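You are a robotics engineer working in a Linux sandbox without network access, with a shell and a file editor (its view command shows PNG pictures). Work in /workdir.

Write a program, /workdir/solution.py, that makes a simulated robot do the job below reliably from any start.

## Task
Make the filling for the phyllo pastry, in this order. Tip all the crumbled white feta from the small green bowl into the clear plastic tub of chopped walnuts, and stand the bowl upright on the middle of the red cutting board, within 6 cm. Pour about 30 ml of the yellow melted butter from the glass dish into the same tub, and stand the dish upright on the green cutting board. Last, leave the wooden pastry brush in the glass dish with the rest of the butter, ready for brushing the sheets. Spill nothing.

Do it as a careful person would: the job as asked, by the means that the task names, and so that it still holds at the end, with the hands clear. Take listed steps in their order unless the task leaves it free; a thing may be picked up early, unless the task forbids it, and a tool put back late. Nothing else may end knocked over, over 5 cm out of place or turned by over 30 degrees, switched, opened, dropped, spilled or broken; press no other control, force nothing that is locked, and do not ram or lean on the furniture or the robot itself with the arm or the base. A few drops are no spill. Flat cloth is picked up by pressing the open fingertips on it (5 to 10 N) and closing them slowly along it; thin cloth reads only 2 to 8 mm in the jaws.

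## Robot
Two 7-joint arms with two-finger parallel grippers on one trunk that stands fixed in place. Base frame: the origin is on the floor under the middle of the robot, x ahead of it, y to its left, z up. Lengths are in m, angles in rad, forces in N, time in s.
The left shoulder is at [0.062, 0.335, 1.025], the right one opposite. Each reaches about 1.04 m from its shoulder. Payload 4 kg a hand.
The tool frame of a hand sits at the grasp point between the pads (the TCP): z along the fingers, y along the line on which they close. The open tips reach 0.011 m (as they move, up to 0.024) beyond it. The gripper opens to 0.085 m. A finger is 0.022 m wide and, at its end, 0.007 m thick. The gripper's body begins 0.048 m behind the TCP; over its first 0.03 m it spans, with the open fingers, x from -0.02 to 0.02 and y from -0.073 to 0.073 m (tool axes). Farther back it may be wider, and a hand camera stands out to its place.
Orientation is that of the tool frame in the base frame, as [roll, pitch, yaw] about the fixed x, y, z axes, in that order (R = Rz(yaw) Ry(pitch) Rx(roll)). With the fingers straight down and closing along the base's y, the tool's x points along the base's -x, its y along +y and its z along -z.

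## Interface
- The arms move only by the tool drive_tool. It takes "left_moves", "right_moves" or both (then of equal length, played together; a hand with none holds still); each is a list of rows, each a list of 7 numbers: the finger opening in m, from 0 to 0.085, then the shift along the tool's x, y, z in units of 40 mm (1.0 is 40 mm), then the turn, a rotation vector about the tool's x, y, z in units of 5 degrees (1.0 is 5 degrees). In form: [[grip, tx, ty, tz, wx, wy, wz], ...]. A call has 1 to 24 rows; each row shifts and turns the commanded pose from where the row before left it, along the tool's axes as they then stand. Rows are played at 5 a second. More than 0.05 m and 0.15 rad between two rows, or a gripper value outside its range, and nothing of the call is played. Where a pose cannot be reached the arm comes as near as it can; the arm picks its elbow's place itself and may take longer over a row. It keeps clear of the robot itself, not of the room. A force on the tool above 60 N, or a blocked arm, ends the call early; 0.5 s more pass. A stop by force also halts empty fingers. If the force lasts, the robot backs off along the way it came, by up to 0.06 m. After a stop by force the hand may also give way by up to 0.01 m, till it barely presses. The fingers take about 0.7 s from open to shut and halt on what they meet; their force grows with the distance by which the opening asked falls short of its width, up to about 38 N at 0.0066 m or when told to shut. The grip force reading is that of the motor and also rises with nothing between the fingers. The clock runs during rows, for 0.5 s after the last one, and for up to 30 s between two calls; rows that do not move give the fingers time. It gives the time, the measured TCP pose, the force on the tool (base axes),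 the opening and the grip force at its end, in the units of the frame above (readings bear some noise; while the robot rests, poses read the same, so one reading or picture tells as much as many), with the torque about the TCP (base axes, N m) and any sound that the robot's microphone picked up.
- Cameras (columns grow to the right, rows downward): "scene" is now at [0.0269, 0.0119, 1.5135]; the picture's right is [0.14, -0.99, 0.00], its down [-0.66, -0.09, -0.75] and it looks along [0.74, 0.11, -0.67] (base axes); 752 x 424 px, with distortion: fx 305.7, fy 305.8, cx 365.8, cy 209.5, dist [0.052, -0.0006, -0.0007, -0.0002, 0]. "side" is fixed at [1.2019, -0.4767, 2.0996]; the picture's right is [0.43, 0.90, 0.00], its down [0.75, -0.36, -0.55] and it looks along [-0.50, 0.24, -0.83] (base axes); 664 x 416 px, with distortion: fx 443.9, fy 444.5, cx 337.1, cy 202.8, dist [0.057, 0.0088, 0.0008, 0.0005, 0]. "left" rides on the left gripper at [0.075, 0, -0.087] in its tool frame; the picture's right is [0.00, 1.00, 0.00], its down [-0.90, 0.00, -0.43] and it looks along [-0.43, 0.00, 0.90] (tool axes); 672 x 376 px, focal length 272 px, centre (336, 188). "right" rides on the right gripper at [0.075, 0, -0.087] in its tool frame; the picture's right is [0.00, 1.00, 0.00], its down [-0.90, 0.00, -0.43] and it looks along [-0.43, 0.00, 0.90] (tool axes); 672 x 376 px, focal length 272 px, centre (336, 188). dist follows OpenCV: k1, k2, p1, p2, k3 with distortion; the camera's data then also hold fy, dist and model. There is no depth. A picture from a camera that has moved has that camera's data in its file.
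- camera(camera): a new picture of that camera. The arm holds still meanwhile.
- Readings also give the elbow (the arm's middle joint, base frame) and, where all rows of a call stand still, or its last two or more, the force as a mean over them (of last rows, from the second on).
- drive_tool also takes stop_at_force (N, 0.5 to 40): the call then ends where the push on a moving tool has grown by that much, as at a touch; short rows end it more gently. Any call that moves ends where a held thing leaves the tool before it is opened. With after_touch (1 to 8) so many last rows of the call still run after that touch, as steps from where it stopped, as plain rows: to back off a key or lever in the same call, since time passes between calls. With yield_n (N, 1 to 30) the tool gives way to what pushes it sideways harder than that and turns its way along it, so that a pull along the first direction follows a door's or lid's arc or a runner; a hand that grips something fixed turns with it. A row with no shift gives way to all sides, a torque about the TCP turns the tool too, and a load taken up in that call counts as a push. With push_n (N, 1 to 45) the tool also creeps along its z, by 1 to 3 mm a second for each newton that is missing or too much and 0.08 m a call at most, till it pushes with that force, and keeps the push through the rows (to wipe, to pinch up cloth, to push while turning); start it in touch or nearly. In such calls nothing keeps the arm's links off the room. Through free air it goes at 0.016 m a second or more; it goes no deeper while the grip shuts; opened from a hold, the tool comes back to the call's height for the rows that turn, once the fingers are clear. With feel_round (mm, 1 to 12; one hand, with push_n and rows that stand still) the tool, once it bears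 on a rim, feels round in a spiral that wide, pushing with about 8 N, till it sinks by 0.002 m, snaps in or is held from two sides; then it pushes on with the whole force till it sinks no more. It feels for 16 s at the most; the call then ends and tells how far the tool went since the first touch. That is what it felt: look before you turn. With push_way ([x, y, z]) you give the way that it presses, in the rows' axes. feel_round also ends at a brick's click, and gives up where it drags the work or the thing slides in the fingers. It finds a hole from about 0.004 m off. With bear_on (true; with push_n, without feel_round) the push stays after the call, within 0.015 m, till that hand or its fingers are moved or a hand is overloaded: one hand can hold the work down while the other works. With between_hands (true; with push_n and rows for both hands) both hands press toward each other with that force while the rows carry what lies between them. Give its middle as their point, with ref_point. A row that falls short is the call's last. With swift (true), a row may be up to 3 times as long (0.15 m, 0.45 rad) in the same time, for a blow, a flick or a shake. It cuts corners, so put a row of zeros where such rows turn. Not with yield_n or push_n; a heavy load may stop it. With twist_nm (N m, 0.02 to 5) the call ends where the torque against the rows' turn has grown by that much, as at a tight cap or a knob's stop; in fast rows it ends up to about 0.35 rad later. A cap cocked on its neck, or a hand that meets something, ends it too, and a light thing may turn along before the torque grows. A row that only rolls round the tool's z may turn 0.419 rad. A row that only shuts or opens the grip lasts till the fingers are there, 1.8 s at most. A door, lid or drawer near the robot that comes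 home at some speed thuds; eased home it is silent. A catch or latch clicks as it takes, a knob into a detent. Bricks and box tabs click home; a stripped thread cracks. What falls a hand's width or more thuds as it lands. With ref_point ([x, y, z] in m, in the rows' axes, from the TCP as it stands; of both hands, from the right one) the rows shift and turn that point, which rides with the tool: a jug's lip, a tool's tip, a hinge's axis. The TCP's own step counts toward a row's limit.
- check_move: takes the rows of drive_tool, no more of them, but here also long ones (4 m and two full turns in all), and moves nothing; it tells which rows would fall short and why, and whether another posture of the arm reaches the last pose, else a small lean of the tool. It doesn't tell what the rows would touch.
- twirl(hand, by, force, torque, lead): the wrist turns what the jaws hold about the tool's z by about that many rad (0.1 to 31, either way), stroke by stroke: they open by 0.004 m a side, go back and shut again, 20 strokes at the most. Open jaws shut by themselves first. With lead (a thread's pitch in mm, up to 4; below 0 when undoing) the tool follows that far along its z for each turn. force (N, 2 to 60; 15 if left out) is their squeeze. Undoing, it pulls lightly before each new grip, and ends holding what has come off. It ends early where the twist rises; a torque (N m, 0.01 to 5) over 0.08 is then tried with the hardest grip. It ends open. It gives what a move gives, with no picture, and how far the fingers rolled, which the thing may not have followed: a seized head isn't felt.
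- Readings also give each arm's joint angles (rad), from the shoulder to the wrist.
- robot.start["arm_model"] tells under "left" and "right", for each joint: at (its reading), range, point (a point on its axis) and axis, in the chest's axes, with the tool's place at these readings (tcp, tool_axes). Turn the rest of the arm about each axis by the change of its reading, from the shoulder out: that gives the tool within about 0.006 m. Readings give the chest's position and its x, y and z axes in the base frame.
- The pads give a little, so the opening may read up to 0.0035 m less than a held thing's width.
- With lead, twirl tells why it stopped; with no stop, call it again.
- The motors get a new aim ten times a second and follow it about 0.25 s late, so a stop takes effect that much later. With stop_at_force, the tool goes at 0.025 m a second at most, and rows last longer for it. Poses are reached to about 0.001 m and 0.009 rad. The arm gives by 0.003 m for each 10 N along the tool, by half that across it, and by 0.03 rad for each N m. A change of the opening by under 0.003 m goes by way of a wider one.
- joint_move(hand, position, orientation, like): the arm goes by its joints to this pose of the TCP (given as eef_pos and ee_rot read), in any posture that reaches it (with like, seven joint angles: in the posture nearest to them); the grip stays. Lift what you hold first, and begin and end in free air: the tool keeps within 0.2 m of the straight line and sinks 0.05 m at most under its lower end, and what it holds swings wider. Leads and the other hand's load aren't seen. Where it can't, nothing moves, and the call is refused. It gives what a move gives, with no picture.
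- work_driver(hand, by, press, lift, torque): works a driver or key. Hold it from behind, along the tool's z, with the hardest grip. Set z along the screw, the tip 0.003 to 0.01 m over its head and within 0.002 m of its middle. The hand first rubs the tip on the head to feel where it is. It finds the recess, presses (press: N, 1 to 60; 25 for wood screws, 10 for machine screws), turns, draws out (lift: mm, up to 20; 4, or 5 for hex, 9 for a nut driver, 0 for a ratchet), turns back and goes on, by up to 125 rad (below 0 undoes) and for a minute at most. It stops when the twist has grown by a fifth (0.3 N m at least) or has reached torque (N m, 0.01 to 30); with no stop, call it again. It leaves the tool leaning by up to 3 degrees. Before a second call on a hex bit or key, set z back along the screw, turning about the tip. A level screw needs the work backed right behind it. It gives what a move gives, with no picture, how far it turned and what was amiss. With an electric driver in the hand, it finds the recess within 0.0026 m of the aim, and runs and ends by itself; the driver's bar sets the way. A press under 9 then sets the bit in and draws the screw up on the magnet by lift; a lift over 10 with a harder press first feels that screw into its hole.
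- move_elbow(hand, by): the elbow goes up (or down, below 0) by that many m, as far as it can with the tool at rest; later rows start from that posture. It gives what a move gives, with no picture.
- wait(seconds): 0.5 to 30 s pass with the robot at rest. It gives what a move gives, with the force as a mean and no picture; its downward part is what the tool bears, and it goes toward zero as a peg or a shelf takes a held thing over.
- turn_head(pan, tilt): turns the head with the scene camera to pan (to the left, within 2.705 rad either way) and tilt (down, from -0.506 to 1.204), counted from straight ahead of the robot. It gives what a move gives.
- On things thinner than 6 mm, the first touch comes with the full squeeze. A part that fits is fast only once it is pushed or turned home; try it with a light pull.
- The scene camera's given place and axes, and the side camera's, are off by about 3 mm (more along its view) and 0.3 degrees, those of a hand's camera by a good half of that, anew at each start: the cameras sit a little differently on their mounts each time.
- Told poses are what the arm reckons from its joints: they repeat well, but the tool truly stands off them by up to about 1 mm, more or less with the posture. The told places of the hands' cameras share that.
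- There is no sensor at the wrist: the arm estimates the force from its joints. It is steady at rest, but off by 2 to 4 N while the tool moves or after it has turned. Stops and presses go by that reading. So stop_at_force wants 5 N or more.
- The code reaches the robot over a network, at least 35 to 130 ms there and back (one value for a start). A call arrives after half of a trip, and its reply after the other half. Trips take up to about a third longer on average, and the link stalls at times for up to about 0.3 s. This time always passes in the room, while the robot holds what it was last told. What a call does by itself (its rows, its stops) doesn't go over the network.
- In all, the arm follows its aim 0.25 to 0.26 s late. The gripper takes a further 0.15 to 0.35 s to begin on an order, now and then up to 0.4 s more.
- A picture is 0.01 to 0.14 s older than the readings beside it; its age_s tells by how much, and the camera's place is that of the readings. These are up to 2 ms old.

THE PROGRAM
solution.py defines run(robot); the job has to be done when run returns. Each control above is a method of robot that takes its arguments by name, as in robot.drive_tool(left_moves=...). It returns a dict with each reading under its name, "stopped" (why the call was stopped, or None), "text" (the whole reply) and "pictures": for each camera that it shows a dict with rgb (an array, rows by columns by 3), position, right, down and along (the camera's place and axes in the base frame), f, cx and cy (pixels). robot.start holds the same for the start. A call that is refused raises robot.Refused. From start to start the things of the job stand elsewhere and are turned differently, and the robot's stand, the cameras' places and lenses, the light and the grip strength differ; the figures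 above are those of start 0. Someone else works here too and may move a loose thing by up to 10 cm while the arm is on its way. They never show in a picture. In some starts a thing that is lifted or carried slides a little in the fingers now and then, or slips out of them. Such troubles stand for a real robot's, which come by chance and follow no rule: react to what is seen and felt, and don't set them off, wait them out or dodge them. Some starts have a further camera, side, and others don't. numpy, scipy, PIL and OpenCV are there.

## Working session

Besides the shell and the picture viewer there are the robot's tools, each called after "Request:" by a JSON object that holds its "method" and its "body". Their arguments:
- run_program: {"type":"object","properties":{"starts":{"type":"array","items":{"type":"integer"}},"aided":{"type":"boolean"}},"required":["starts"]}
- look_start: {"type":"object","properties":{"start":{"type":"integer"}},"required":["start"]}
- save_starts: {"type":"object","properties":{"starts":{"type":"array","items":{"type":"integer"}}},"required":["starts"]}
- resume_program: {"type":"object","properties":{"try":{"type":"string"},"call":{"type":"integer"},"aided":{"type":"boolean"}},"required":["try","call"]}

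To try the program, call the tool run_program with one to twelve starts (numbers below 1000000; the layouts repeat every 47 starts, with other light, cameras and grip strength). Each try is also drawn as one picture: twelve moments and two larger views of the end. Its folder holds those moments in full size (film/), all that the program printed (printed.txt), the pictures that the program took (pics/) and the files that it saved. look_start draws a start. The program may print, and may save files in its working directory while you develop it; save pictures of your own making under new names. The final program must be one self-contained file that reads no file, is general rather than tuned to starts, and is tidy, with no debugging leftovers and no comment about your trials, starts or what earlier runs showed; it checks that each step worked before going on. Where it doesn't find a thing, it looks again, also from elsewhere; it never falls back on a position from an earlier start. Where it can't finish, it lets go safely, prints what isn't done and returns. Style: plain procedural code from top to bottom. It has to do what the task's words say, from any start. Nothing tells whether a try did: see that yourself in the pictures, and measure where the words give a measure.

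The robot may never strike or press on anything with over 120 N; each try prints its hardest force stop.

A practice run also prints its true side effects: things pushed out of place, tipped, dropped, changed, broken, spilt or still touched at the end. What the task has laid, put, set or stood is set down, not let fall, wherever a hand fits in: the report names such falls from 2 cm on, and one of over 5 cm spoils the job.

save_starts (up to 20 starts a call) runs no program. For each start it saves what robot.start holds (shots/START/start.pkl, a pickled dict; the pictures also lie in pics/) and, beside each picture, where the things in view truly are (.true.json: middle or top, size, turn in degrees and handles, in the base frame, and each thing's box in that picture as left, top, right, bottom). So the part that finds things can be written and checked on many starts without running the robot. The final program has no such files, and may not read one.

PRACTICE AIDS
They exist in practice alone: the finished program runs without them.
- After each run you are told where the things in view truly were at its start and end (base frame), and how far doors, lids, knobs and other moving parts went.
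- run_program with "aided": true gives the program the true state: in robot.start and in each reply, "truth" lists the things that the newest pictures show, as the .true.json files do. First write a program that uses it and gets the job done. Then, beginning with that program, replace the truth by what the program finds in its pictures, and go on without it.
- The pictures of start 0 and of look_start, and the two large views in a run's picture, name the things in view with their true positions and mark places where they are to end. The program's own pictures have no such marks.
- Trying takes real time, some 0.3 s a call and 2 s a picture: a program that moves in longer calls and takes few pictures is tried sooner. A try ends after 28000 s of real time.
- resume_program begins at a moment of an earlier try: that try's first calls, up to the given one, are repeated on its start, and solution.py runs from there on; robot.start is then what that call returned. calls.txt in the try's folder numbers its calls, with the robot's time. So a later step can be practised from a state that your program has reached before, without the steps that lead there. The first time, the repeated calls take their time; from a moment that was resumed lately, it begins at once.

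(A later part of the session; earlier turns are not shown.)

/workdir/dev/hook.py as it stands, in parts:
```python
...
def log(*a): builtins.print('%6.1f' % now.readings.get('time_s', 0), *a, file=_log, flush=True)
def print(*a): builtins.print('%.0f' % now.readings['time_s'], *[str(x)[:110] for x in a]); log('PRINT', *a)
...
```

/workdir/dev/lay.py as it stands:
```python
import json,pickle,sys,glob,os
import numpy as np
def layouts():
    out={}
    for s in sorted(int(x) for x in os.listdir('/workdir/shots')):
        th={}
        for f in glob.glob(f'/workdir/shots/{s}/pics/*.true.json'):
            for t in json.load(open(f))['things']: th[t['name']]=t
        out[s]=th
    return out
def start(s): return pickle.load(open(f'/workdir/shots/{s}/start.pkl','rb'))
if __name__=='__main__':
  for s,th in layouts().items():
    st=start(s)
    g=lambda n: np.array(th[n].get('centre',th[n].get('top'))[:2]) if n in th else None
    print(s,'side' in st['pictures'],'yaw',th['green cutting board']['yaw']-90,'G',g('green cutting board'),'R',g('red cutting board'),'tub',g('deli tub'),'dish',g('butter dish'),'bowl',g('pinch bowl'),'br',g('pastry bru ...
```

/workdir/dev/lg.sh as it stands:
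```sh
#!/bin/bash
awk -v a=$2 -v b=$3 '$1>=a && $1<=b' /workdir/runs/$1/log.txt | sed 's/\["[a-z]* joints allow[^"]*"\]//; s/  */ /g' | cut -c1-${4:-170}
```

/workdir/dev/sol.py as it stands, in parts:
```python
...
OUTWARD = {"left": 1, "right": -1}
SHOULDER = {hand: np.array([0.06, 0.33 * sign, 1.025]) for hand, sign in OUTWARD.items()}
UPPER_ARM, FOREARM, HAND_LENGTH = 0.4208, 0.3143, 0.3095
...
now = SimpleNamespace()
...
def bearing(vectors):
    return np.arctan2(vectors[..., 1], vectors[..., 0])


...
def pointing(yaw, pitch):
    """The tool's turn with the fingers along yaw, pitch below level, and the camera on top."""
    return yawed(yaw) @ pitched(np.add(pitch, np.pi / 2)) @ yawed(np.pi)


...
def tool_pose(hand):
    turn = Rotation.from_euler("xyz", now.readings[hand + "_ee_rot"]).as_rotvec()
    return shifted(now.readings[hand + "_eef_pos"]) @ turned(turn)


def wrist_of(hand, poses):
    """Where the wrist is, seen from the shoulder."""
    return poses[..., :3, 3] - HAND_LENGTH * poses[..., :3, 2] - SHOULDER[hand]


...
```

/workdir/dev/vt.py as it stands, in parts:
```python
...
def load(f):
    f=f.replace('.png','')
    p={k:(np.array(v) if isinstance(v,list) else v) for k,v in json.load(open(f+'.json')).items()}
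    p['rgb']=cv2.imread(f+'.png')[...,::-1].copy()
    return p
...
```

```bash
cd /workdir/dev; python3 -c "
import pickle, numpy as np
np.set_printoptions(precision=4, suppress=True)
s=pickle.load(open('../shots/1/start.pkl','rb'))
import pprint
pprint.pprint(s['arm_model'])
print({k:v for k,v in s.items() if k not in ('pictures','arm_model','text')})
"; cat p1.py
```

```text
{'left': {'at': [0.80442,
                 0.10524,
                 1.26554,
                 1.06675,
                 -0.11275,
                 2.04169,
                 -2.73458],
          'axis': [[0.0, 0.0, -1.0],
                   [0.7204, 0.6935, 0.0],
                   [0.0729, -0.0757, 0.9945],
                   [-0.4413, 0.8918, 0.1002],
                   [0.8184, 0.3541, 0.4527],
                   [-0.397, 0.9178, -0.0001],
                   [-0.0009, -0.0005, -1.0]],
          'point': [[0.06, 0.33, -0.1284],
                    [0.0639, 0.3337, 0.0],
                    [0.0838, 0.3222, 0.2092],
                    [0.1019, 0.3006, 0.4178],
                    [0.2753, 0.3687, 0.5115],
                    [0.3621, 0.4061, 0.5595],
                    [0.362, 0.4058, 0.392]],
          'range': [[-3.05433, 3.05433],
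                    [-2.19911, 2.19911],
                    [-3.05433, 3.05433],
                    [0.03491, 2.53073],
                    [-3.05433, 3.05433],
                    [-2.04204, 2.04204],
                    [-3.05433, 3.05433]],
          'slides': [False, False, False, False, False, False, False],
          'tcp': [0.3619, 0.4057, 0.25],
          'tool_axes': [[-1.0, -0.0013, 0.0009],
                        [-0.0013, 1.0, -0.0005],
                        [-0.0009, -0.0005, -1.0]]},
 'right': {'at': [1.39085,
                  0.36373,
                  1.93662,
                  1.62211,
                  -0.34086,
                  1.65091,
                  -2.60002],
           'axis': [[0.0, 0.0, 1.0],
                    [-0.9839, 0.179, 0.0],
                    [-0.0637, -0.3501, -0.9346],
                    [0.5082, 0.7946, -0.3323],
                    [-0.8545, 0.5134, -0.0791],
                    [0.5149, 0.8572, 0.001],
                    [0.0003, -0.0013, 1.0]],
           'point': [[0.06, -0.33, -0.1284],
                     [0.0653, -0.331, 0.0],
                     [0.085, -0.2585, 0.1966],
                     [0.1016, -0.1797, 0.3911],
                     [0.2829, -0.2817, 0.4055],
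                     [0.3735, -0.3359, 0.4139],
                     [0.3736, -0.3355, 0.2464]],
           'range': [[-3.05433, 3.05433],
                     [-2.19911, 2.19911],
                     [-3.05433, 3.05433],
                     [0.03491, 2.53073],
                     [-3.05433, 3.05433],
                     [-2.04204, 2.04204],
                     [-3.05433, 3.05433]],
           'slides': [False, False, False, False, False, False, False],
           'tcp': [0.3735, -0.3354, 0.1044],
           'tool_axes': [[-1.0, -0.0007, 0.0003],
                         [-0.0007, 1.0, 0.0013],
                         [-0.0003, 0.0013, -1.0]]}}
{'stopped': None, 'time_s': 0.0, 'left_eef_pos': [0.3618, 0.4059, 1.2748], 'left_ee_rot': [-3.141, -0.002, -3.14], 'left_contact_force': [0.0, 0.0, 0.0], 'left_ft_torque': [0.0, 0.0, 0.0], 'left_gripper_width': 0.0852, 'left_finger_force': 0.1, 'left_joint angles': [0.805, 0.105, 1.265, 1.066, -0.113, 2.042, -2.735], 'left_elbow': [0.102, 0.3008, 1.443], 'right_eef_pos': [0.3734, -0.3355, 1.1293], 'right_ee_rot': [3.14, 0.0, 3.142], 'right_contact_force': [0.0, 0.0, 0.0], 'right_ft_torque': [0.0, 0.0, 0.0], 'right_gripper_width': 0.0852, 'right_finger_force': 0.1, 'right_joint angles': [1.391, 0.363, 1.937, 1.621, -0.34, 1.651, -2.601], 'right_elbow': [0.102, -0.18, 1.4161], 'chest position': [-0.0, -0.0001, 1.0248], 'chest axes': [[1.0, 0.0, 0.0], [0.0, 1.0, 0.0], [0.0, 0.0, 1.0]], 'head pan, tilt': [0.871, 0.564]}
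from lay import layouts,start
from sol import *
import time
np.set_printoptions(precision=2,suppress=True,linewidth=200)
def world(th):
    c=lambda n: np.array(th[n].get('centre',th[n].get('top')))
    vars(now).update(poses={},out=set(),held=None,hold=None)
    now.poses[RED.name]=shifted(c('red cutting board'))@yawed(th['red cutting board']['yaw']*DEG)@shifted([0.02,0,0])
    now.poses[GREEN.name]=shifted(c('green cutting board'))@yawed(th['green cutting board']['yaw']*DEG)@shifted([0.012,0,0])
    for v,n in ((TUB,'deli tub'),(BOWL,'pinch bowl'),(DISH,'butter dish'),(BRUSH,'pastry brush')):
        now.poses[v.name]=shifted(standing(v,c(n)))@yawed(th[n]['yaw']*DEG*(v is BRUSH))
def d(o):
    if not o: return 'NONE'.ljust(18)
    o=best_of(o); z=o.hold[:3,2]
    return '%s %+d p%2.0f c%.2f'%(o.hand[0],np.sign(z[1]),np.degrees(np.arccos(abs(z[1]))),o.cost) if abs(z[1])>0.01 else '%s f%d p%3.0f c%.2f'%(o.hand[0],o.hold[1,1]>0,np.degrees(np.arccos(-z[0]*o.hold[1,1])),o.cost)
if __name__=='__main__':
  for s,th in layouts().items():
    world(th); t=time.time(); out=[]
    true=dict(now.poses); p=masked(with_materials(start(s)['pictures']['scene']),[])
    for b in (RED,GREEN):
        ok=recognise_board(p,b); out.append('%2.0f'%(1000*norm(where(b)-true[b.name][:3,3])) if ok else '--')
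    now.poses=dict(true)
    for th_,near,r in ((TUB,(where(RED)+where(GREEN))/2,0.36),(BRUSH,where(RED),0.24)):
        T,sc=best_match(p,th_,near,r); out.append('%s %3.0f %.2f'%(th_.name[0],1000*norm(placed(T,[-0.065*(th_ is BRUSH),0,0])-placed(true[th_.name],[-0.065*(th_ is BRUSH),0,0])),sc))
    t1=time.time()
    rim=standing(DISH,where(GREEN))
    out.append('| gap %.2f'%gap_to_brush(now.poses['brush'],where(RED)))
    now.poured={'bowl':False,'dish':False}
    if gap_to_brush(now.poses['brush'],where(RED))<0.086 or onward_costs(now.poses['brush'])>1.3:
        import sol
        got=[]; sol.move_brush=lambda o: got.extend(o); sol.find=lambda *a: None
        got=options_aside(); out.append('aside '+d(got))
        if got: now.poses['brush']=best_of(got).ways[0,-1]
    else: out.append(' '*21)
    for v in (BOWL,DISH):
        o=[x for h in SHOULDER for x in carry_options(h,v,v.pitches,*final_spots(v),True)]; out.append(v.name+' '+d(o))
        now.poses[v.name]=shifted(standing(v,where(RED if v is BOWL else GREEN)))
    out.append('brush '+d(options_into_dish()))
    print('%2d'%s,*out,'%.1f %.1f'%(t1-t,time.time()-t1))
```

```bash
cd /workdir/runs; grep -B1 -h "move_ " 0*/log.txt | grep -v "check" | sed 's/\["[a-z]* joints allow[^"]*"\]//; s/  */ /g' | cut -c1-200 | head -40; for d in 02[2-4]_*; do python3 - $d <<'E'
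import re,sys,numpy as np
J=[];E=[]
for l in open(sys.argv[1]+'/log.txt'):
    m=re.search(r'\] \[([-\d. ]+)\] el ([\d.]+)',l)
    if m and float(l.split()[0])>12: J.append([float(x) for x in m[1].split()]);E.append(float(m[2]))
J=abs(np.array(J));print(sys.argv[1],J.max(0),min(E))
E
done
```

```text
 71.9 SEE 9 recognise tub True [0.325 0.466 1.023] err 1.0
 71.9 move_ l [0.3212, 0.6051, 1.1066] [-1.8 0.4 -0.5 1.6 -0.6 1.5 2.2] el 1.42 F 4 w 0.0071 40.3 IN bowl [-25. -36. 31.] tilt 1 ['left hand out of reach, approached as far as the arm can']
 74.8 move_ l [0.3212, 0.6053, 1.1061] [-2.2 0.8 -1.5 1.6 -0.1 1.3 1.7] el 1.32 F 4 w 0.0071 40.9 IN bowl [-25. -36. 31.] tilt 1 
--
 140.8 move_ l [0.3734, 0.3469, 1.1145] [ 0.5 -0.1 -0.1 2. 0.7 1.4 -2. ] el 1.44 F 3 w 0.0071 40.6 IN bowl [-21. 37. 35.] tilt 2 ['left hand out of reach, approached as far as the arm can']
 142.2 move_ l [0.3732, 0.3466, 1.1143] [-0.6 -0.2 -1. 2. 0.6 1.2 -1.8] el 1.43 F 2 w 0.0071 40.9 IN bowl [-22. 37. 35.] tilt 2 ['left hand out of reach, approached as far as the arm can']
--
 187.5 SEE 30 recognise tub True [0.326 0.466 1.023] err 1.5
 187.5 move_ l [0.3212, 0.6047, 1.1085] [-2.1 0.5 -1. 1.6 -0.4 1.4 2. ] el 1.40 F 4 w 0.0071 40.7 IN bowl [-23. -36. 31.] tilt 1 
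 191.3 move_ l [0.3214, 0.6045, 1.1085] [-2.2 0.9 -1.7 1.6 0.1 1.3 1.5] el 1.30 F 4 w 0.0071 40.6 IN bowl [-24. -36. 31.] tilt 1 
--
 233.4 move_ l [0.3748, 0.3431, 1.1102] [ 0.3 -0.1 -0.4 2. 0.7 1.4 -2. ] el 1.44 F 2 w 0.0071 41.2 IN bowl [-18. 37. 38.] tilt 6 ['left hand out of reach, approached as far as the arm can']
 234.6 move_ l [0.3747, 0.3434, 1.1104] [-1.2 -0.6 -1.1 2. 0.1 1. -1.2] el 1.37 F 2 w 0.0071 41.4 IN bowl [-18. 37. 38.] tilt 6 ['left hand out of reach, approached as far as the arm can']
--
 288.2 move_ l [0.3187, 0.6084, 1.1014] [-1.8 0.4 -0.6 1.6 -0.6 1.5 2.3] el 1.41 F 2 w 0.0076 40.7 IN bowl [-24. -38. 31.] tilt 3 ['left hand out of reach, approached as far as the arm can']
 290.1 move_ l [0.3184, 0.6087, 1.1014] [-2.2 0.8 -1.5 1.6 -0.1 1.3 1.7] el 1.32 F 2 w 0.0076 40.5 IN bowl [-24. -37. 31.] tilt 3 
--
 73.3 move_ l [0.371, 0.3467, 1.1149] [ 1. -0.1 0.2 2.1 0.8 1.4 -2.3] el 1.44 F 4 w 0.0071 41.3 IN bowl [-22. 38. 37.] tilt 5 ['left hand out of reach, approached as far as the arm can']
--
 75.2 move_ l [0.3711, 0.3466, 1.1148] [ 2.4 -0.6 1.1 2.1 1. 2. -2.7] el 1.38 F 3 w 0.0071 41.1 IN bowl [-22. 38. 37.] tilt 5 ['left hand out of reach, approached as far as the arm can']
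--
 120.8 move_ l [0.321, 0.6054, 1.1063] [ 0.9 -0.6 1.8 1.7 -0.3 1.4 1.9] el 1.37 F 5 w 0.0076 40.7 IN bowl [-24. -37. 32.] tilt 1 
--
 125.0 move_ l [0.3209, 0.6055, 1.1066] [ 0.9 -0.9 1.4 1.7 0.1 1.3 1.5] el 1.28 F 5 w 0.0076 40.6 IN bowl [-24. -37. 32.] tilt 1 
--
 169.9 move_ l [0.371, 0.3462, 1.1169] [ 1.8 1. 2.4 2.1 -0.4 1.1 -0.6] el 1.25 F 2 w 0.0076 40.7 IN bowl [-24. 37. 31.] tilt 5 ['left hand out of reach, approached as far as the arm can']
--
 171.6 move_ l [0.3714, 0.3459, 1.1168] [ 1.4 1.3 2.6 2.1 -0.7 1.4 -0.2] el 1.15 F 2 w 0.0076 40.8 IN bowl [-24. 37. 31.] tilt 5 
--
 264.0 move_ l [0.542, 0.6056, 1.1218] [-3. -0.7 -1.9 1. -0.6 1.6 -0.4] el 1.35 F 2 w 0.0209 22.4 IN brush [-65. -0. 12.] tilt 6 ['left hand out of reach, approached as far as the arm can']
--
 266.4 move_ l [0.5419, 0.6055, 1.1214] [-3. -1. -1.2 1. -1.2 1.9 -0.1] el 1.25 F 1 w 0.0209 23.2 IN brush [-65. -0. 13.] tilt 6 
--
 296.1 move_ l [0.5423, 0.6071, 1.1216] [-3.1 -0.7 -1.9 1. -0.6 1.6 -0.4] el 1.35 F 2 w 0.0212 22.2 IN brush [-65. 1. 5.] tilt 1 ['left hand out of reach, approached as far as the arm can']
--
 298.5 move_ l [0.5426, 0.6064, 1.1208] [-3.1 -1. -1.2 1. -1.2 1.9 -0.1] el 1.25 F 2 w 0.0212 22.8 IN brush [-65. 0. 5.] tilt 1 
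--
 329.2 move_ l [0.5396, 0.6058, 1.124] [-3. -0.7 -1.9 1. -0.5 1.6 -0.4] el 1.35 F 3 w 0.0209 23.0 IN brush [-66. 0. 9.] tilt 2 ['left hand out of reach, approached as far as the arm can']
--
 331.6 move_ l [0.5397, 0.6058, 1.1235] [-3. -1. -1.2 1. -1.1 1.9 -0.1] el 1.26 F 1 w 0.0209 22.5 IN brush [-66. 0. 8.] tilt 2 
023_start13 [3.1 1.3 2.4 2.  2.2 1.8 1.9] 1.14
023_start25 [1.8 0.9 1.5 2.  1.7 1.5 1.5] 1.28
023_start26 [2.  0.9 2.1 2.1 1.7 1.4 1.7] 1.3
023_start27 [1.5 1.2 0.9 2.  1.4 1.5 1.8] 1.19
023_start28 [2.1 1.2 2.1 2.1 1.7 1.5 1.8] 1.19
023_start29 [1.9 1.2 1.  2.  1.4 1.4 1.6] 1.19
023_start30 [2.5 1.1 2.6 2.1 2.  1.5 2.2] 1.21
023_start31 [1.4 1.1 1.5 1.9 1.3 1.5 1.5] 1.21
023_start32 [2.3 1.2 2.  2.1 1.8 1.5 1.6] 1.19
023_start33 [1.8 1.3 1.9 2.  2.3 1.7 2.5] 1.16
023_start48 [3.1 1.4 2.6 2.1 1.4 1.7 2.3] 1.1
023_start6 [2.  0.9 1.4 2.1 1.7 1.5 1.7] 1.28
024_start29 [1.6 1.5 1.8 2.  1.5 1.6 1.6] 1.06
024_start47 [1.5 1.3 1.6 2.1 1.9 1.6 1.8] 1.15
024_start48 [3.1 1.5 3.  2.2 1.7 2.1 2.7] 1.06
024_start52 [2.5 1.4 2.5 2.2 1.5 1.9 1.9] 1.08
024_start55 [1.3 1.2 1.3 2.  1.7 1.4 1.5] 1.18
024_start57 [2.1 1.4 2.9 2.1 1.3 2.  3.1] 1.08
024_start62 [1.  1.  0.8 2.1 1.9 1.9 2.2] 1.25
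024_start64 [1.5 1.2 1.  2.  1.3 1.4 1.5] 1.18
024_start67 [2.1 1.  1.5 2.  1.9 1.6 1.4] 1.25
024_start69 [3.1 1.2 2.7 2.1 1.3 1.9 1.8] 1.19
024_start81 [1.4 1.3 1.6 2.1 2.  1.5 2.2] 1.14
024_start95 [3.1 1.5 2.9 2.1 0.9 2.1 2.3] 1.06
```

```bash
cd /workdir/dev; ./lg.sh 024_start69 0 600 150 | grep -v "check left\|check right" | sed -n '60,175p' | grep -v "SEE.*True.*err [0-9]\.[0-9] *$"
```

```text
 117.3 drive l [0.4096, 0.3072, 1.1007] [-1.8 -0.6 -2.6 2.1 1.1 1.5 -0.1] el 1.38 F 1 w 0.0075 22.7 IN bowl [-22. 38. 33.] tilt 127 
 123.8 drive l [0.4097, 0.4523, 1.1215] [-1.8 1.1 -2. 1.7 0.4 1.2 0.6] el 1.20 F 5 w 0.0075 23.3 IN bowl [-22. 38. 33.] tilt 6 
 129.0 drive l [0.5541, 0.0174, 1.0467] [-0.5 0.5 -1.1 1.9 0.5 0.1 -0.1] el 1.39 F 5 w 0.0072 23.1 IN bowl [-22. 37. 33.] tilt 6 
 133.0 SEE 17 check_hold bowl s 0.65 slide -2 V -0.0 tilt 6.9 true 6 err [-0.7 2.5 -0.2]
 133.0 SEE 17 recognise brush False 
 133.0 drive l [0.558, 0.015, 1.0241] [-0.4 0.6 -1.1 1.8 0.5 0.3 -0.2] el 1.37 F 6 w 0.0072 22.9 IN bowl [-23. 37. 33.] tilt 4 
 135.6 drive l [0.5585, 0.0152, 1.0127] [-0.4 0.6 -1.1 1.9 0.5 0.3 -0.2] el 1.37 F 1 w 0.0075 23.1 IN bowl [-22. 37. 33.] tilt 5 stopped in row 9 (lef
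 138.1 drive l [0.5584, 0.0152, 1.0126] [-0.4 0.6 -1.1 1.9 0.5 0.3 -0.2] el 1.37 F 1 w 0.0264 0.1 IN bowl [-24. 39. 35.] tilt 0 
 139.2 drive l [0.5483, 0.0414, 1.0644] [-0.6 0.6 -1.3 1.8 0.5 0.4 -0.1] el 1.38 F 1 w 0.0264 0.0 
 141.1 drive l [0.4508, 0.001, 1.1133] [ 0.6 0.1 -0.4 1.9 1. 0.7 -1.4] el 1.45 F 1 w 0.0264 0.0 
 143.7 SEE 19 crumb_in False
 143.7 drive l [0.4851, 0.0458, 1.1127] [-0.9 0.3 -1.4 1.9 -0.2 0.4 0.8] el 1.42 F 1 w 0.0264 0.0 
 147.5 SEE 20 crumb_in False
 147.5 SEE 20 feta_in_bowl False
 147.5 drive l [0.3579, 0.3472, 1.1522] [-2.3 0.4 -2.6 1.9 0.4 1.2 -0.4] el 1.41 F 2 w 0.0264 0.1 
 150.6 drive l [0.8264, 0.1899, 1.1115] [-2.7 -0.8 -2.4 0.9 -0.7 1. 0.4] el 1.33 F 1 w 0.0264 0.1 
 154.6 drive l [0.8093, 0.1739, 1.042] [-2.9 -0.9 -2.4 0.9 -1.3 1.3 1.8] el 1.29 F 3 w 0.0264 0.0 
 157.9 drive l [0.8301, 0.1584, 0.9895] [-2.9 -1. -2.4 0.9 -1.3 1.2 1.8] el 1.26 F 3 w 0.0264 0.1 
 160.2 drive l [0.8303, 0.1587, 0.9899] [-2.9 -1. -2.4 0.9 -1.3 1.2 1.8] el 1.26 F 2 w 0.0093 22.9 
 161.4 drive l [0.8275, 0.1592, 1.01] [-2.9 -1. -2.4 0.9 -1.3 1.3 1.7] el 1.26 F 3 w 0.0087 23.1 IN dish [-21. -48. 31.] tilt 2 
 163.3 SEE 24 check_hold dish s 0.35 slide 2 V 114.3 tilt 2.2 true 2 err [ 0.7 0.8 -1.7]
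 163.3 drive l [0.8174, 0.1594, 1.0977] [-3. -0.9 -2.4 0.7 -1.3 1.4 1.6] el 1.29 F 3 w 0.0087 22.7 IN dish [-21. -48. 31.] tilt 2 
 166.7 drive l [0.58, 0.1722, 1.1133] [-1.6 -0.7 -1.4 1.7 -0.7 0.9 0.3] el 1.33 F 2 w 0.0084 22.6 IN dish [-21. -47. 35.] tilt 3 
 170.7 drive l [0.2646, 0.3325, 1.1316] [-1.4 -1.2 -0.6 2. -0.4 1.4 0.1] el 1.19 F 1 w 0.0084 23.4 IN dish [-21. -47. 35.] tilt 2 
 174.7 SEE 25 check_hold dish s 0.58 slide 4 V 123.0 tilt 2.5 true 2 err [-1.9 -0. -2.4]
 174.7 drive l [0.4177, 0.2417, 1.0955] [-1.5 -1.1 -0.9 1.8 -0.7 1.3 0.1] el 1.19 F 3 w 0.0084 22.8 IN dish [-21. -47. 34.] tilt 0 
 179.6 SEE 26 check_hold dish s 0.58 slide 2 V 120.3 tilt 0.7 true 0 err [-1.7 -0.2 -1.6]
 181.2 SEE 27 check_hold dish s 0.59 slide 2 V 120.3 tilt 0.7 true 0 err [-1.7 -0.2 -1.6]
 181.2 SEE 27 measure_butter 120.3
 181.2 drive l [0.4172, 0.2504, 1.1282] [-1.5 -0.9 -0.8 1.8 -0.7 1.4 0.1] el 1.29 F 3 w 0.0084 22.8 IN dish [-20. -47. 34.] tilt 21 
 184.2 SEE 28 check_hold dish s 0.51 slide 6 V 103.4 tilt 20.5 true 21 err [-1.8 -0.3 -4.3]
 184.2 drive l [0.4145, 0.2616, 1.1453] [-1.5 -0.7 -0.8 1.8 -0.8 1.4 0.1] el 1.34 F 3 w 0.0084 23.1 IN dish [-21. -47. 34.] tilt 35 
 191.6 drive l [0.417, 0.241, 1.0982] [-1.5 -1.1 -0.9 1.8 -0.7 1.3 0.1] el 1.20 F 1 w 0.0084 23.1 IN dish [-21. -47. 35.] tilt 1 
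 196.7 SEE 29 check_hold dish s 0.55 slide 5 V 95.2 tilt 0.7 true 1 err [-2.4 0.8 -2.9]
 198.3 SEE 30 check_hold dish s 0.56 slide 5 V 96.0 tilt 0.9 true 1 err [-2.4 0.6 -2.7]
 198.3 SEE 30 measure_butter 95.6
 198.3 drive l [0.4167, 0.2498, 1.131] [-1.5 -0.9 -0.8 1.8 -0.7 1.4 0.1] el 1.29 F 2 w 0.0084 23.0 IN dish [-21. -47. 35.] tilt 23 
 201.4 SEE 31 check_hold dish s 0.47 slide 5 V 82.1 tilt 22.1 true 23 err [-2.4 -0.2 -2.4]
 201.4 drive l [0.4151, 0.2625, 1.1448] [-1.5 -0.7 -0.8 1.8 -0.8 1.4 0.1] el 1.34 F 2 w 0.0084 22.9 IN dish [-20. -46. 34.] tilt 35 
 208.8 drive l [0.4173, 0.2414, 1.097] [-1.5 -1.1 -0.9 1.8 -0.7 1.3 0.1] el 1.20 F 2 w 0.0084 22.2 IN dish [-21. -47. 35.] tilt 1 
 214.1 SEE 32 check_hold dish s 0.57 slide 4 V 93.2 tilt 0.7 true 1 err [-2.1 0.3 -2.2]
 215.6 SEE 33 check_hold dish s 0.56 slide 4 V 93.8 tilt 0.8 true 1 err [-2. 0.1 -2.1]
 215.6 SEE 33 measure_butter 93.5
 215.6 drive l [0.4165, 0.2499, 1.1294] [-1.5 -0.9 -0.8 1.8 -0.8 1.4 0.1] el 1.29 F 2 w 0.0084 23.0 IN dish [-21. -46. 35.] tilt 22 
 218.8 SEE 34 check_hold dish s 0.47 slide 4 V 82.6 tilt 22.0 true 22 err [-2.3 -0.5 -2. ]
 218.8 drive l [0.415, 0.2615, 1.1439] [-1.5 -0.7 -0.8 1.8 -0.8 1.4 0.1] el 1.34 F 3 w 0.0084 22.6 IN dish [-21. -47. 35.] tilt 35 
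 226.2 drive l [0.4175, 0.2416, 1.0963] [-1.5 -1.1 -0.9 1.8 -0.7 1.3 0.1] el 1.20 F 1 w 0.0084 22.5 IN dish [-21. -47. 35.] tilt 0 
 231.4 SEE 35 check_hold dish s 0.57 slide 4 V 92.5 tilt 0.3 true 1 err [-2.1 0.3 -2.1]
 232.9 SEE 36 check_hold dish s 0.57 slide 4 V 92.9 tilt 0.2 true 1 err [-2.1 0.5 -2.2]
 232.9 SEE 36 measure_butter 92.7
 232.9 drive l [0.6806, 0.5703, 1.0395] [-2.7 -1. -1.6 1.4 -1. 0.9 0.6] el 1.26 F 1 w 0.0081 22.6 IN dish [-21. -47. 38.] tilt 2 
 238.6 SEE 37 check_hold dish s 0.55 slide 5 V 87.7 tilt 1.9 true 2 err [-2.3 -1. -2.4]
 238.6 SEE 37 recognise brush False 
 238.6 drive l [0.6806, 0.5699, 1.0224] [-2.7 -1. -1.6 1.5 -1.1 0.9 0.6] el 1.25 F 2 w 0.0081 22.7 IN dish [-21. -47. 38.] tilt 0 
 241.1 drive l [0.6811, 0.5695, 1.0095] [-2.6 -1. -1.6 1.5 -1.1 0.8 0.6] el 1.24 F 1 w 0.0081 22.5 IN dish [-22. -47. 38.] tilt 1 stopped in row 11 (l
 243.9 drive l [0.6812, 0.5695, 1.0095] [-2.6 -1. -1.6 1.5 -1.1 0.8 0.6] el 1.24 F 1 w 0.0264 0.1 IN dish [-22. -47. 38.] tilt 0 
 245.0 drive l [0.6732, 0.5436, 1.0615] [-2.6 -1. -1.5 1.4 -1. 0.9 0.5] el 1.26 F 1 w 0.0264 0.0 
 247.0 drive l [0.4663, 0.097, 1.081] [-1.4 -0.5 -1.3 1.9 -1. 1. 0.9] el 1.39 F 1 w 0.0264 0.0 
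 250.5 drive l [0.5713, 0.0774, 1.0284] [-2. -0.9 -1.6 1.3 -0.9 1.5 0.1] el 1.28 F 2 w 0.0403 0.0 
 253.6 drive l [0.5713, 0.0759, 0.9784] [-2. -0.9 -1.6 1.4 -1. 1.4 0.1] el 1.26 F 2 w 0.0403 0.0 
 256.0 drive l [0.5712, 0.076, 0.9784] [-2. -0.9 -1.6 1.4 -1. 1.4 0.1] el 1.26 F 1 w 0.0209 22.6 
 257.3 drive l [0.572, 0.0771, 1.0298] [-2. -0.9 -1.6 1.3 -0.9 1.5 0.1] el 1.28 F 2 w 0.0209 22.5 IN brush [-65. -0. 9.] tilt 4 
 259.5 drive l [0.5421, 0.6052, 1.1219] [-3. -0.8 -1.5 1. -0.9 1.7 -0.2] el 1.30 F 2 w 0.0209 22.4 IN brush [-66. 1. 12.] tilt 6 
 264.0 move_ l [0.542, 0.6056, 1.1218] [-3. -0.7 -1.9 1. -0.6 1.6 -0.4] el 1.35 F 2 w 0.0209 22.4 IN brush [-65. -0. 12.] tilt 6 ['left hand out of re
 266.4 move_ l [0.5419, 0.6055, 1.1214] [-3. -1. -1.2 1. -1.2 1.9 -0.1] el 1.25 F 1 w 0.0209 23.2 IN brush [-65. -0. 13.] tilt 6 
 268.9 PRINT Setback: the arm cannot take the brush where it has to go
 268.9 drive l [0.6207, 0.2865, 1.1073] [-2.4 -0.9 -1.4 1.1 -1. 1.8 -0. ] el 1.27 F 2 w 0.0209 22.6 IN brush [-65. -0. 13.] tilt 6 
 274.2 drive l [0.5699, 0.0773, 0.9807] [-2. -1.1 -1.4 1.4 -1.2 1.5 0.2] el 1.22 F 2 w 0.0209 22.8 IN brush [-64. 0. 7.] tilt 0 
 278.7 drive l [0.5699, 0.0773, 0.9807] [-2. -1.1 -1.4 1.4 -1.2 1.5 0.2] el 1.22 F 3 w 0.04 0.0 
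 280.1 drive l [0.4653, 0.0955, 1.08] [-1.5 -0.7 -1.1 1.9 -1.2 1.3 1.1] el 1.33 F 2 w 0.04 0.2 
 282.7 drive l [0.5704, 0.0787, 1.0284] [-2. -1. -1.4 1.3 -1.1 1.6 0.1] el 1.25 F 2 w 0.04 0.0 
 285.8 drive l [0.5704, 0.0789, 0.9791] [-2. -1.1 -1.4 1.4 -1.1 1.5 0.2] el 1.22 F 1 w 0.04 0.0 
 288.2 drive l [0.5704, 0.079, 0.9796] [-2. -1.1 -1.4 1.4 -1.1 1.5 0.2] el 1.22 F 2 w 0.0212 22.2 
 289.4 drive l [0.5695, 0.0784, 1.029] [-2. -1. -1.4 1.3 -1.1 1.6 0.1] el 1.24 F 3 w 0.0212 22.8 IN brush [-64. 0. 5.] tilt 1 
 291.5 drive l [0.542, 0.6069, 1.1215] [-3. -0.9 -1.4 1. -1. 1.8 -0.2] el 1.28 F 2 w 0.0212 22.1 IN brush [-65. 1. 6.] tilt 1 
 296.1 move_ l [0.5423, 0.6071, 1.1216] [-3.1 -0.7 -1.9 1. -0.6 1.6 -0.4] el 1.35 F 2 w 0.0212 22.2 IN brush [-65. 1. 5.] tilt 1 ['left hand out of re
 298.5 move_ l [0.5426, 0.6064, 1.1208] [-3.1 -1. -1.2 1. -1.2 1.9 -0.1] el 1.25 F 2 w 0.0212 22.8 IN brush [-65. 0. 5.] tilt 1 
 301.1 PRINT Setback: the arm cannot take the brush where it has to go
 301.1 drive l [0.6192, 0.2883, 1.1064] [-2.4 -0.9 -1.4 1.1 -1. 1.7 -0. ] el 1.28 F 2 w 0.0209 22.7 IN brush [-65. 1. 6.] tilt 1 
 306.2 drive l [0.5691, 0.0781, 0.9825] [-2. -1.1 -1.5 1.4 -1.1 1.5 0.2] el 1.23 F 1 w 0.0209 22.7 IN brush [-65. 1. 8.] tilt 1 
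 310.8 drive l [0.5696, 0.0784, 0.9821] [-2. -1.1 -1.4 1.4 -1.1 1.5 0.2] el 1.23 F 2 w 0.04 0.1 
 311.9 drive l [0.4644, 0.0965, 1.0798] [-1.5 -0.7 -1.2 1.9 -1.2 1.2 1.1] el 1.34 F 3 w 0.04 0.0 
 314.5 drive l [0.5694, 0.0814, 1.0283] [-2. -1. -1.4 1.3 -1.1 1.6 0.1] el 1.25 F 2 w 0.04 0.0 
 317.5 drive l [0.5701, 0.0781, 0.9795] [-2. -1.1 -1.5 1.4 -1.1 1.5 0.2] el 1.23 F 2 w 0.04 0.1 
 319.8 drive l [0.5701, 0.0782, 0.9795] [-2. -1.1 -1.5 1.4 -1.1 1.5 0.2] el 1.23 F 1 w 0.0209 22.8 
 321.0 drive l [0.5699, 0.0794, 1.0289] [-2. -1. -1.4 1.3 -1.1 1.6 0.1] el 1.25 F 3 w 0.0209 22.8 IN brush [-66. -0. 8.] tilt 2 
 323.1 drive l [0.5396, 0.6059, 1.1233] [-3. -0.9 -1.4 1. -1. 1.8 -0.2] el 1.28 F 2 w 0.0209 22.8 IN brush [-66. 0. 8.] tilt 2 
 329.2 move_ l [0.5396, 0.6058, 1.124] [-3. -0.7 -1.9 1. -0.5 1.6 -0.4] el 1.35 F 3 w 0.0209 23.0 IN brush [-66. 0. 9.] tilt 2 ['left hand out of reac
 331.6 move_ l [0.5397, 0.6058, 1.1235] [-3. -1. -1.2 1. -1.1 1.9 -0.1] el 1.26 F 1 w 0.0209 22.5 IN brush [-66. 0. 8.] tilt 2 
 334.3 PRINT Setback: the arm cannot take the brush where it has to go
 334.3 drive l [0.618, 0.2879, 1.107] [-2.4 -0.9 -1.3 1.1 -1. 1.8 -0. ] el 1.27 F 2 w 0.0209 23.0 IN brush [-67. 1. 14.] tilt 6 
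 339.3 drive l [0.5697, 0.0788, 0.9823] [-2. -1.1 -1.4 1.4 -1.2 1.6 0.2] el 1.21 F 1 w 0.0209 22.8 IN brush [-66. -0. 7.] tilt 1 
 343.9 drive l [0.5696, 0.0787, 0.9823] [-2. -1.1 -1.4 1.4 -1.2 1.5 0.2] el 1.21 F 2 w 0.04 0.1 
 345.0 drive l [0.4638, 0.099, 1.0791] [-1.5 -0.7 -1.1 1.9 -1.2 1.3 1.1] el 1.33 F 2 w 0.04 0.1 
```

```bash
cd /workdir/dev; cat ed.py; cat lay.py; cat > k1.py <<'E'
from sol import *
import pickle,glob
np.set_printoptions(precision=2,suppress=True,linewidth=200)
rows=[]
for d in sorted(glob.glob('../runs/02[0-4]*')):
    try: ev=pickle.load(open(d+'/meta.pkl','rb'))
    except Exception as e: continue
    for e in ev:
        now.readings=e['readings']
        for hand in SHOULDER:
            j=np.array(now.readings[hand+'_joint angles'])
            poses=tool_pose(hand)
            wrist = wrist_of(hand, poses)
            span, out = norm(wrist, axis=-1), norm(wrist[..., :2], axis=-1)
            at_wrist = np.arccos(np.clip((span ** 2 + FOREARM ** 2 - UPPER_ARM ** 2) / (2 * span * FOREARM), -1, 1))
            joint = inv(pointing(bearing(wrist), at_wrist - np.arctan2(wrist[..., 2], out))) @ poses
            bend = np.arccos(np.clip(joint[..., 2, 2], -1, 1))
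            roll = np.arctan2(joint[..., 1, 0] - joint[..., 0, 1], joint[..., 0, 0] + joint[..., 1, 1])
            if abs(np.sin(j[1])*np.sin(j[2]))<0.06 and abs(j[2])<1: rows.append((OUTWARD[hand],*j,bend,roll,np.arcsin(joint[1,2]),span,out))
r=np.unique(np.round(rows,2),axis=0)
print(len(r))
for s in (1,-1):
  print(np.std(r[:,0]*r[:,7]-(r[:,9]+s*r[:,10])))
print(np.std(r[:,0]*r[:,7]-r[:,9]), np.std(abs(r[:,6])-r[:,8]))
print(r[np.argsort(-abs(r[:,7]))[:12]])
E
python3 k1.py
```

```text
def sub(f,*pairs):
    f='/workdir/src/'+f; s=open(f).read()
    for a,b in zip(pairs[::2],pairs[1::2]):
        assert s.count(a)==1,(s.count(a),a)
        s=s.replace(a,b)
    open(f,'w').write(s)
def fn(f,name,new):
    import re
    f='/workdir/src/'+f; s=open(f).read()
    a=s.index('def %s('%name); m=re.search(r'\n\n\n',s[a:]); b=a+m.end() if m else len(s)
    open(f,'w').write(s[:a]+(new.strip('\n')+('\n\n\n' if m else '\n') if new else '')+s[b:])
import json,pickle,sys,glob,os
import numpy as np
def layouts():
    out={}
    for s in sorted(int(x) for x in os.listdir('/workdir/shots')):
        th={}
        for f in glob.glob(f'/workdir/shots/{s}/pics/*.true.json'):
            for t in json.load(open(f))['things']: th[t['name']]=t
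        out[s]=th
    return out
def start(s): return pickle.load(open(f'/workdir/shots/{s}/start.pkl','rb'))
if __name__=='__main__':
  for s,th in layouts().items():
    st=start(s)
    g=lambda n: np.array(th[n].get('centre',th[n].get('top'))[:2]) if n in th else None
    print(s,'side' in st['pictures'],'yaw',th['green cutting board']['yaw']-90,'G',g('green cutting board'),'R',g('red cutting board'),'tub',g('deli tub'),'dish',g('butter dish'),'bowl',g('pinch bowl'),'br',g('pastry brush'),th['pastry brush']['yaw'],set(tuple(th[n]['size'])+tuple(th[n]['foot_top_z']) for n in['pinch bowl'])-{(0.092, 0.09, 0.057,.94,.997)} or '')
526
0.16471050607151355
0.7032365339572786
0.4159056609745653 0.01241060503329425
[[ 1.    1.33  0.02  0.18  2.07  0.5   1.82 -2.38  1.83 -1.89 -0.48  0.39  0.28]
 [ 1.    1.   -0.11  0.24  2.05  0.83  1.44 -2.27  1.41 -1.43 -0.8   0.39  0.25]
 [ 1.    0.75 -0.09  0.    2.04  0.82  1.42 -2.26  1.42 -1.44 -0.81  0.39  0.25]
 [-1.    0.76  0.42  0.11  1.73  0.98  0.98 -2.1   1.02  1.11  0.81  0.48  0.43]
 [-1.    0.81  0.36  0.08  1.72  0.95  1.09 -2.07  1.12  1.12  0.84  0.49  0.42]
 [ 1.    0.54 -0.1  -0.11  2.    0.74  1.38 -2.03  1.4  -1.3  -0.74  0.41  0.25]
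 [ 1.    0.28 -0.07 -0.36  1.98  0.74  1.38 -2.02  1.4  -1.31 -0.74  0.41  0.26]
 [-1.    0.1   0.21  0.08  2.03  0.9   1.25 -1.98  1.26  1.08  0.85  0.4   0.33]
 [-1.    1.01 -0.06 -0.03  2.    0.7   1.58 -1.88  1.59  1.18  0.7   0.41  0.27]
 [-1.    0.13  0.2   0.06  1.92  0.82  1.36 -1.88  1.37  1.08  0.8   0.43  0.35]
 [ 1.    1.31  0.07  0.46  1.99  1.08  0.38 -1.76  0.42 -0.67 -0.38  0.41  0.31]
 [-1.    0.03  0.83  0.    1.07 -1.57  0.48  1.72  0.48 -0.16 -0.48  0.63  0.61]]
```

```bash
cd /workdir/runs/024_start57; ls; head -c 900 calls.txt; cd ../../dev; python3 lay.py | head -36 | cut -c1-190
```

```text
calls.txt
film
film.png
log.txt
meta.pkl
pics
printed.txt
solution.py
1 8.1 s joint_move
2 9.7 s drive_tool
3 18.0 s joint_move
4 19.1 s turn_head
5 19.3 s camera
6 20.8 s check_move
7 25.0 s drive_tool
8 25.2 s camera
9 25.9 s check_move
10 30.0 s drive_tool
11 30.1 s camera
12 32.8 s drive_tool
13 34.2 s drive_tool
14 36.5 s drive_tool
15 36.6 s check_move
16 39.5 s drive_tool
17 41.3 s drive_tool
18 42.9 s drive_tool
19 44.1 s drive_tool
20 46.4 s drive_tool
21 46.5 s check_move
22 49.4 s drive_tool
23 49.5 s camera
24 50.3 s check_move
25 52.9 s drive_tool
26 53.1 s camera
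27 53.4 s check_move
28 56.8 s drive_tool
29 56.9 s camera
30 57.1 s check_move
31 59.8 s drive_tool
32 59.9 s camera
33 60.5 s check_move
34 62.3 s drive_tool
35 62.6 s camera
36 65.0 s drive_tool
37 66.4 s drive_tool
38 68.5 s drive_tool
39 68.6 s camera
40 72.1 s drive_tool
41 72.3 s check_move
42 77.5 s drive_tool
43 77.7 s camera
44 78.1 s check_move
45 80.4 s drive_tool
46 84.80 True yaw 0.0 G [0.753 0.415] R [ 0.624 -0.239] tub [0.602 0.054] dish [0.994 0.004] bowl [ 0.881 -0.338] br [ 0.675 -0.188] -20.0 
1 True yaw 45.0 G [0.274 0.861] R [0.646 0.307] tub [0.325 0.467] dish [0.718 0.658] bowl [0.827 0.472] br [0.69  0.315] 63.0 
2 True yaw 0.0 G [0.803 0.415] R [ 0.674 -0.239] tub [0.547 0.16 ] dish [ 0.965 -0.002] bowl [ 0.919 -0.352] br [ 0.663 -0.217] 175.0 
3 True yaw 0.0 G [0.603 0.565] R [ 0.474 -0.089] tub [0.452 0.204] dish [0.8   0.027] bowl [ 0.822 -0.243] br [ 0.445 -0.053] -153.0 
4 True yaw 0.0 G [0.653 0.415] R [ 0.524 -0.239] tub [0.502 0.054] dish [0.927 0.014] bowl [ 0.895 -0.296] br [ 0.526 -0.191] 121.0 
5 True yaw 0.0 G [0.703 0.665] R [0.574 0.011] tub [0.432 0.384] dish [0.84  0.125] bowl [ 0.978 -0.04 ] br [ 0.605 -0.099] -45.0 
6 True yaw 0.0 G [0.653 0.415] R [ 0.524 -0.239] tub [0.502 0.054] dish [0.881 0.041] bowl [ 0.883 -0.369] br [ 0.571 -0.269] 120.0 
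7 True yaw 0.0 G [0.703 0.415] R [ 0.574 -0.239] tub [0.46  0.128] dish [ 0.92  -0.046] bowl [ 0.898 -0.244] br [ 0.636 -0.137] -49.0 
8 True yaw 0.0 G [0.803 0.415] R [ 0.674 -0.239] tub [0.543 0.114] dish [0.972 0.019] bowl [ 0.931 -0.372] br [ 0.74  -0.246] -100.0 
9 True yaw 0.0 G [0.703 0.415] R [ 0.574 -0.239] tub [0.552 0.054] dish [0.957 0.04 ] bowl [ 0.867 -0.337] br [ 0.541 -0.275] -48.0 
10 True yaw 0.0 G [0.603 0.665] R [0.474 0.011] tub [0.351 0.382] dish [0.899 0.236] bowl [ 0.903 -0.068] br [0.52  0.065] 54.0 
11 True yaw 0.0 G [0.753 0.415] R [ 0.624 -0.239] tub [0.508 0.118] dish [ 0.978 -0.116] bowl [ 0.897 -0.321] br [ 0.528 -0.234] 93.0 
12 True yaw 0.0 G [0.703 0.465] R [ 0.574 -0.189] tub [0.552 0.104] dish [ 0.863 -0.068] bowl [ 0.872 -0.221] br [ 0.593 -0.099] -20.0 
13 True yaw 0.0 G [0.753 0.365] R [ 0.624 -0.289] tub [0.507 0.084] dish [ 0.905 -0.024] bowl [ 0.925 -0.193] br [ 0.615 -0.252] 20.0 
14 True yaw 0.0 G [0.753 0.415] R [ 0.624 -0.239] tub [0.514 0.126] dish [ 0.944 -0.048] bowl [ 0.944 -0.323] br [ 0.587 -0.295] -20.0 
15 True yaw -45.0 G [ 0.861 -0.204] R [ 0.307 -0.575] tub [ 0.455 -0.276] dish [ 0.718 -0.76 ] bowl [ 0.517 -0.824] br [ 0.326 -0.58 ] 100.0 
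16 True yaw 0.0 G [0.703 0.565] R [ 0.574 -0.089] tub [0.451 0.257] dish [0.971 0.082] bowl [ 0.956 -0.206] br [ 0.507 -0.057] 68.0 
17 True yaw 0.0 G [0.803 0.465] R [ 0.674 -0.189] tub [0.544 0.267] dish [0.931 0.046] bowl [ 0.963 -0.187] br [ 0.694 -0.285] 121.0 
18 True yaw 0.0 G [0.653 0.415] R [ 0.524 -0.239] tub [0.502 0.054] dish [ 0.876 -0.033] bowl [ 0.867 -0.302] br [ 0.571 -0.146] 151.0 
19 True yaw 0.0 G [0.703 0.415] R [ 0.574 -0.239] tub [0.552 0.054] dish [ 0.974 -0.023] bowl [ 0.824 -0.186] br [ 0.561 -0.173] -54.0 
20 True yaw 0.0 G [0.753 0.365] R [ 0.624 -0.289] tub [0.518 0.05 ] dish [ 0.907 -0.156] bowl [ 0.948 -0.385] br [ 0.636 -0.303] -167.0 
21 True yaw 0.0 G [0.703 0.365] R [ 0.574 -0.289] tub [0.472 0.084] dish [ 0.886 -0.084] bowl [ 0.946 -0.366] br [ 0.526 -0.21 ] -135.0 
22 True yaw 0.0 G [0.653 0.615] R [ 0.524 -0.039] tub [0.386 0.345] dish [0.885 0.176] bowl [ 0.933 -0.028] br [ 0.577 -0.005] -179.0 
23 True yaw 0.0 G [0.703 0.365] R [ 0.574 -0.289] tub [0.447 0.183] dish [ 0.969 -0.074] bowl [ 0.954 -0.32 ] br [ 0.564 -0.227] 164.0 
24 True yaw 0.0 G [0.753 0.415] R [ 0.624 -0.239] tub [0.602 0.054] dish [0.943 0.001] bowl [ 0.908 -0.392] br [ 0.606 -0.238] -175.0 
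25 True yaw 0.0 G [0.753 0.415] R [ 0.624 -0.239] tub [0.602 0.054] dish [0.866 0.038] bowl [ 0.916 -0.124] br [ 0.601 -0.155] -78.0 
26 True yaw 0.0 G [0.703 0.465] R [ 0.574 -0.189] tub [0.454 0.168] dish [0.834 0.081] bowl [ 0.87  -0.288] br [ 0.582 -0.078] 135.0 
27 True yaw 0.0 G [0.753 0.415] R [ 0.624 -0.239] tub [0.602 0.054] dish [ 0.988 -0.061] bowl [ 0.96  -0.341] br [ 0.668 -0.123] -147.0 
28 True yaw 0.0 G [0.703 0.465] R [ 0.574 -0.189] tub [0.457 0.178] dish [0.983 0.085] bowl [ 0.947 -0.172] br [ 0.58  -0.199] 84.0 
29 True yaw 0.0 G [0.753 0.365] R [ 0.624 -0.289] tub [0.502 0.153] dish [ 0.989 -0.04 ] bowl [ 0.943 -0.301] br [ 0.609 -0.294] 157.0 
30 True yaw -45.0 G [ 0.861 -0.204] R [ 0.307 -0.575] tub [ 0.469 -0.247] dish [ 0.79  -0.695] bowl [ 0.475 -0.891] br [ 0.371 -0.552] 136.0 
31 True yaw 0.0 G [0.753 0.465] R [ 0.624 -0.189] tub [0.602 0.104] dish [ 0.944 -0.002] bowl [ 0.963 -0.277] br [ 0.612 -0.232] -163.0 
32 True yaw 0.0 G [0.753 0.415] R [ 0.624 -0.239] tub [0.497 0.106] dish [ 0.923 -0.094] bowl [ 0.963 -0.329] br [ 0.662 -0.32 ] -128.0 
33 True yaw 0.0 G [0.703 0.365] R [ 0.574 -0.289] tub [0.552 0.004] dish [ 0.918 -0.108] bowl [ 0.838 -0.293] br [ 0.559 -0.305] -52.0 
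34 True yaw 0.0 G [0.753 0.465] R [ 0.624 -0.189] tub [0.499 0.269] dish [1.014 0.033] bowl [ 0.964 -0.336] br [ 0.648 -0.213] 75.0 
47 True yaw 0.0 G [0.753 0.415] R [ 0.624 -0.239] tub [0.602 0.054] dish [0.994 0.004] bowl [ 0.881 -0.338] br [ 0.675 -0.188] -20.0 Exception ignored on flushing sys.stdout:
BrokenPipeError: [Errno 32] Broken pipe
```

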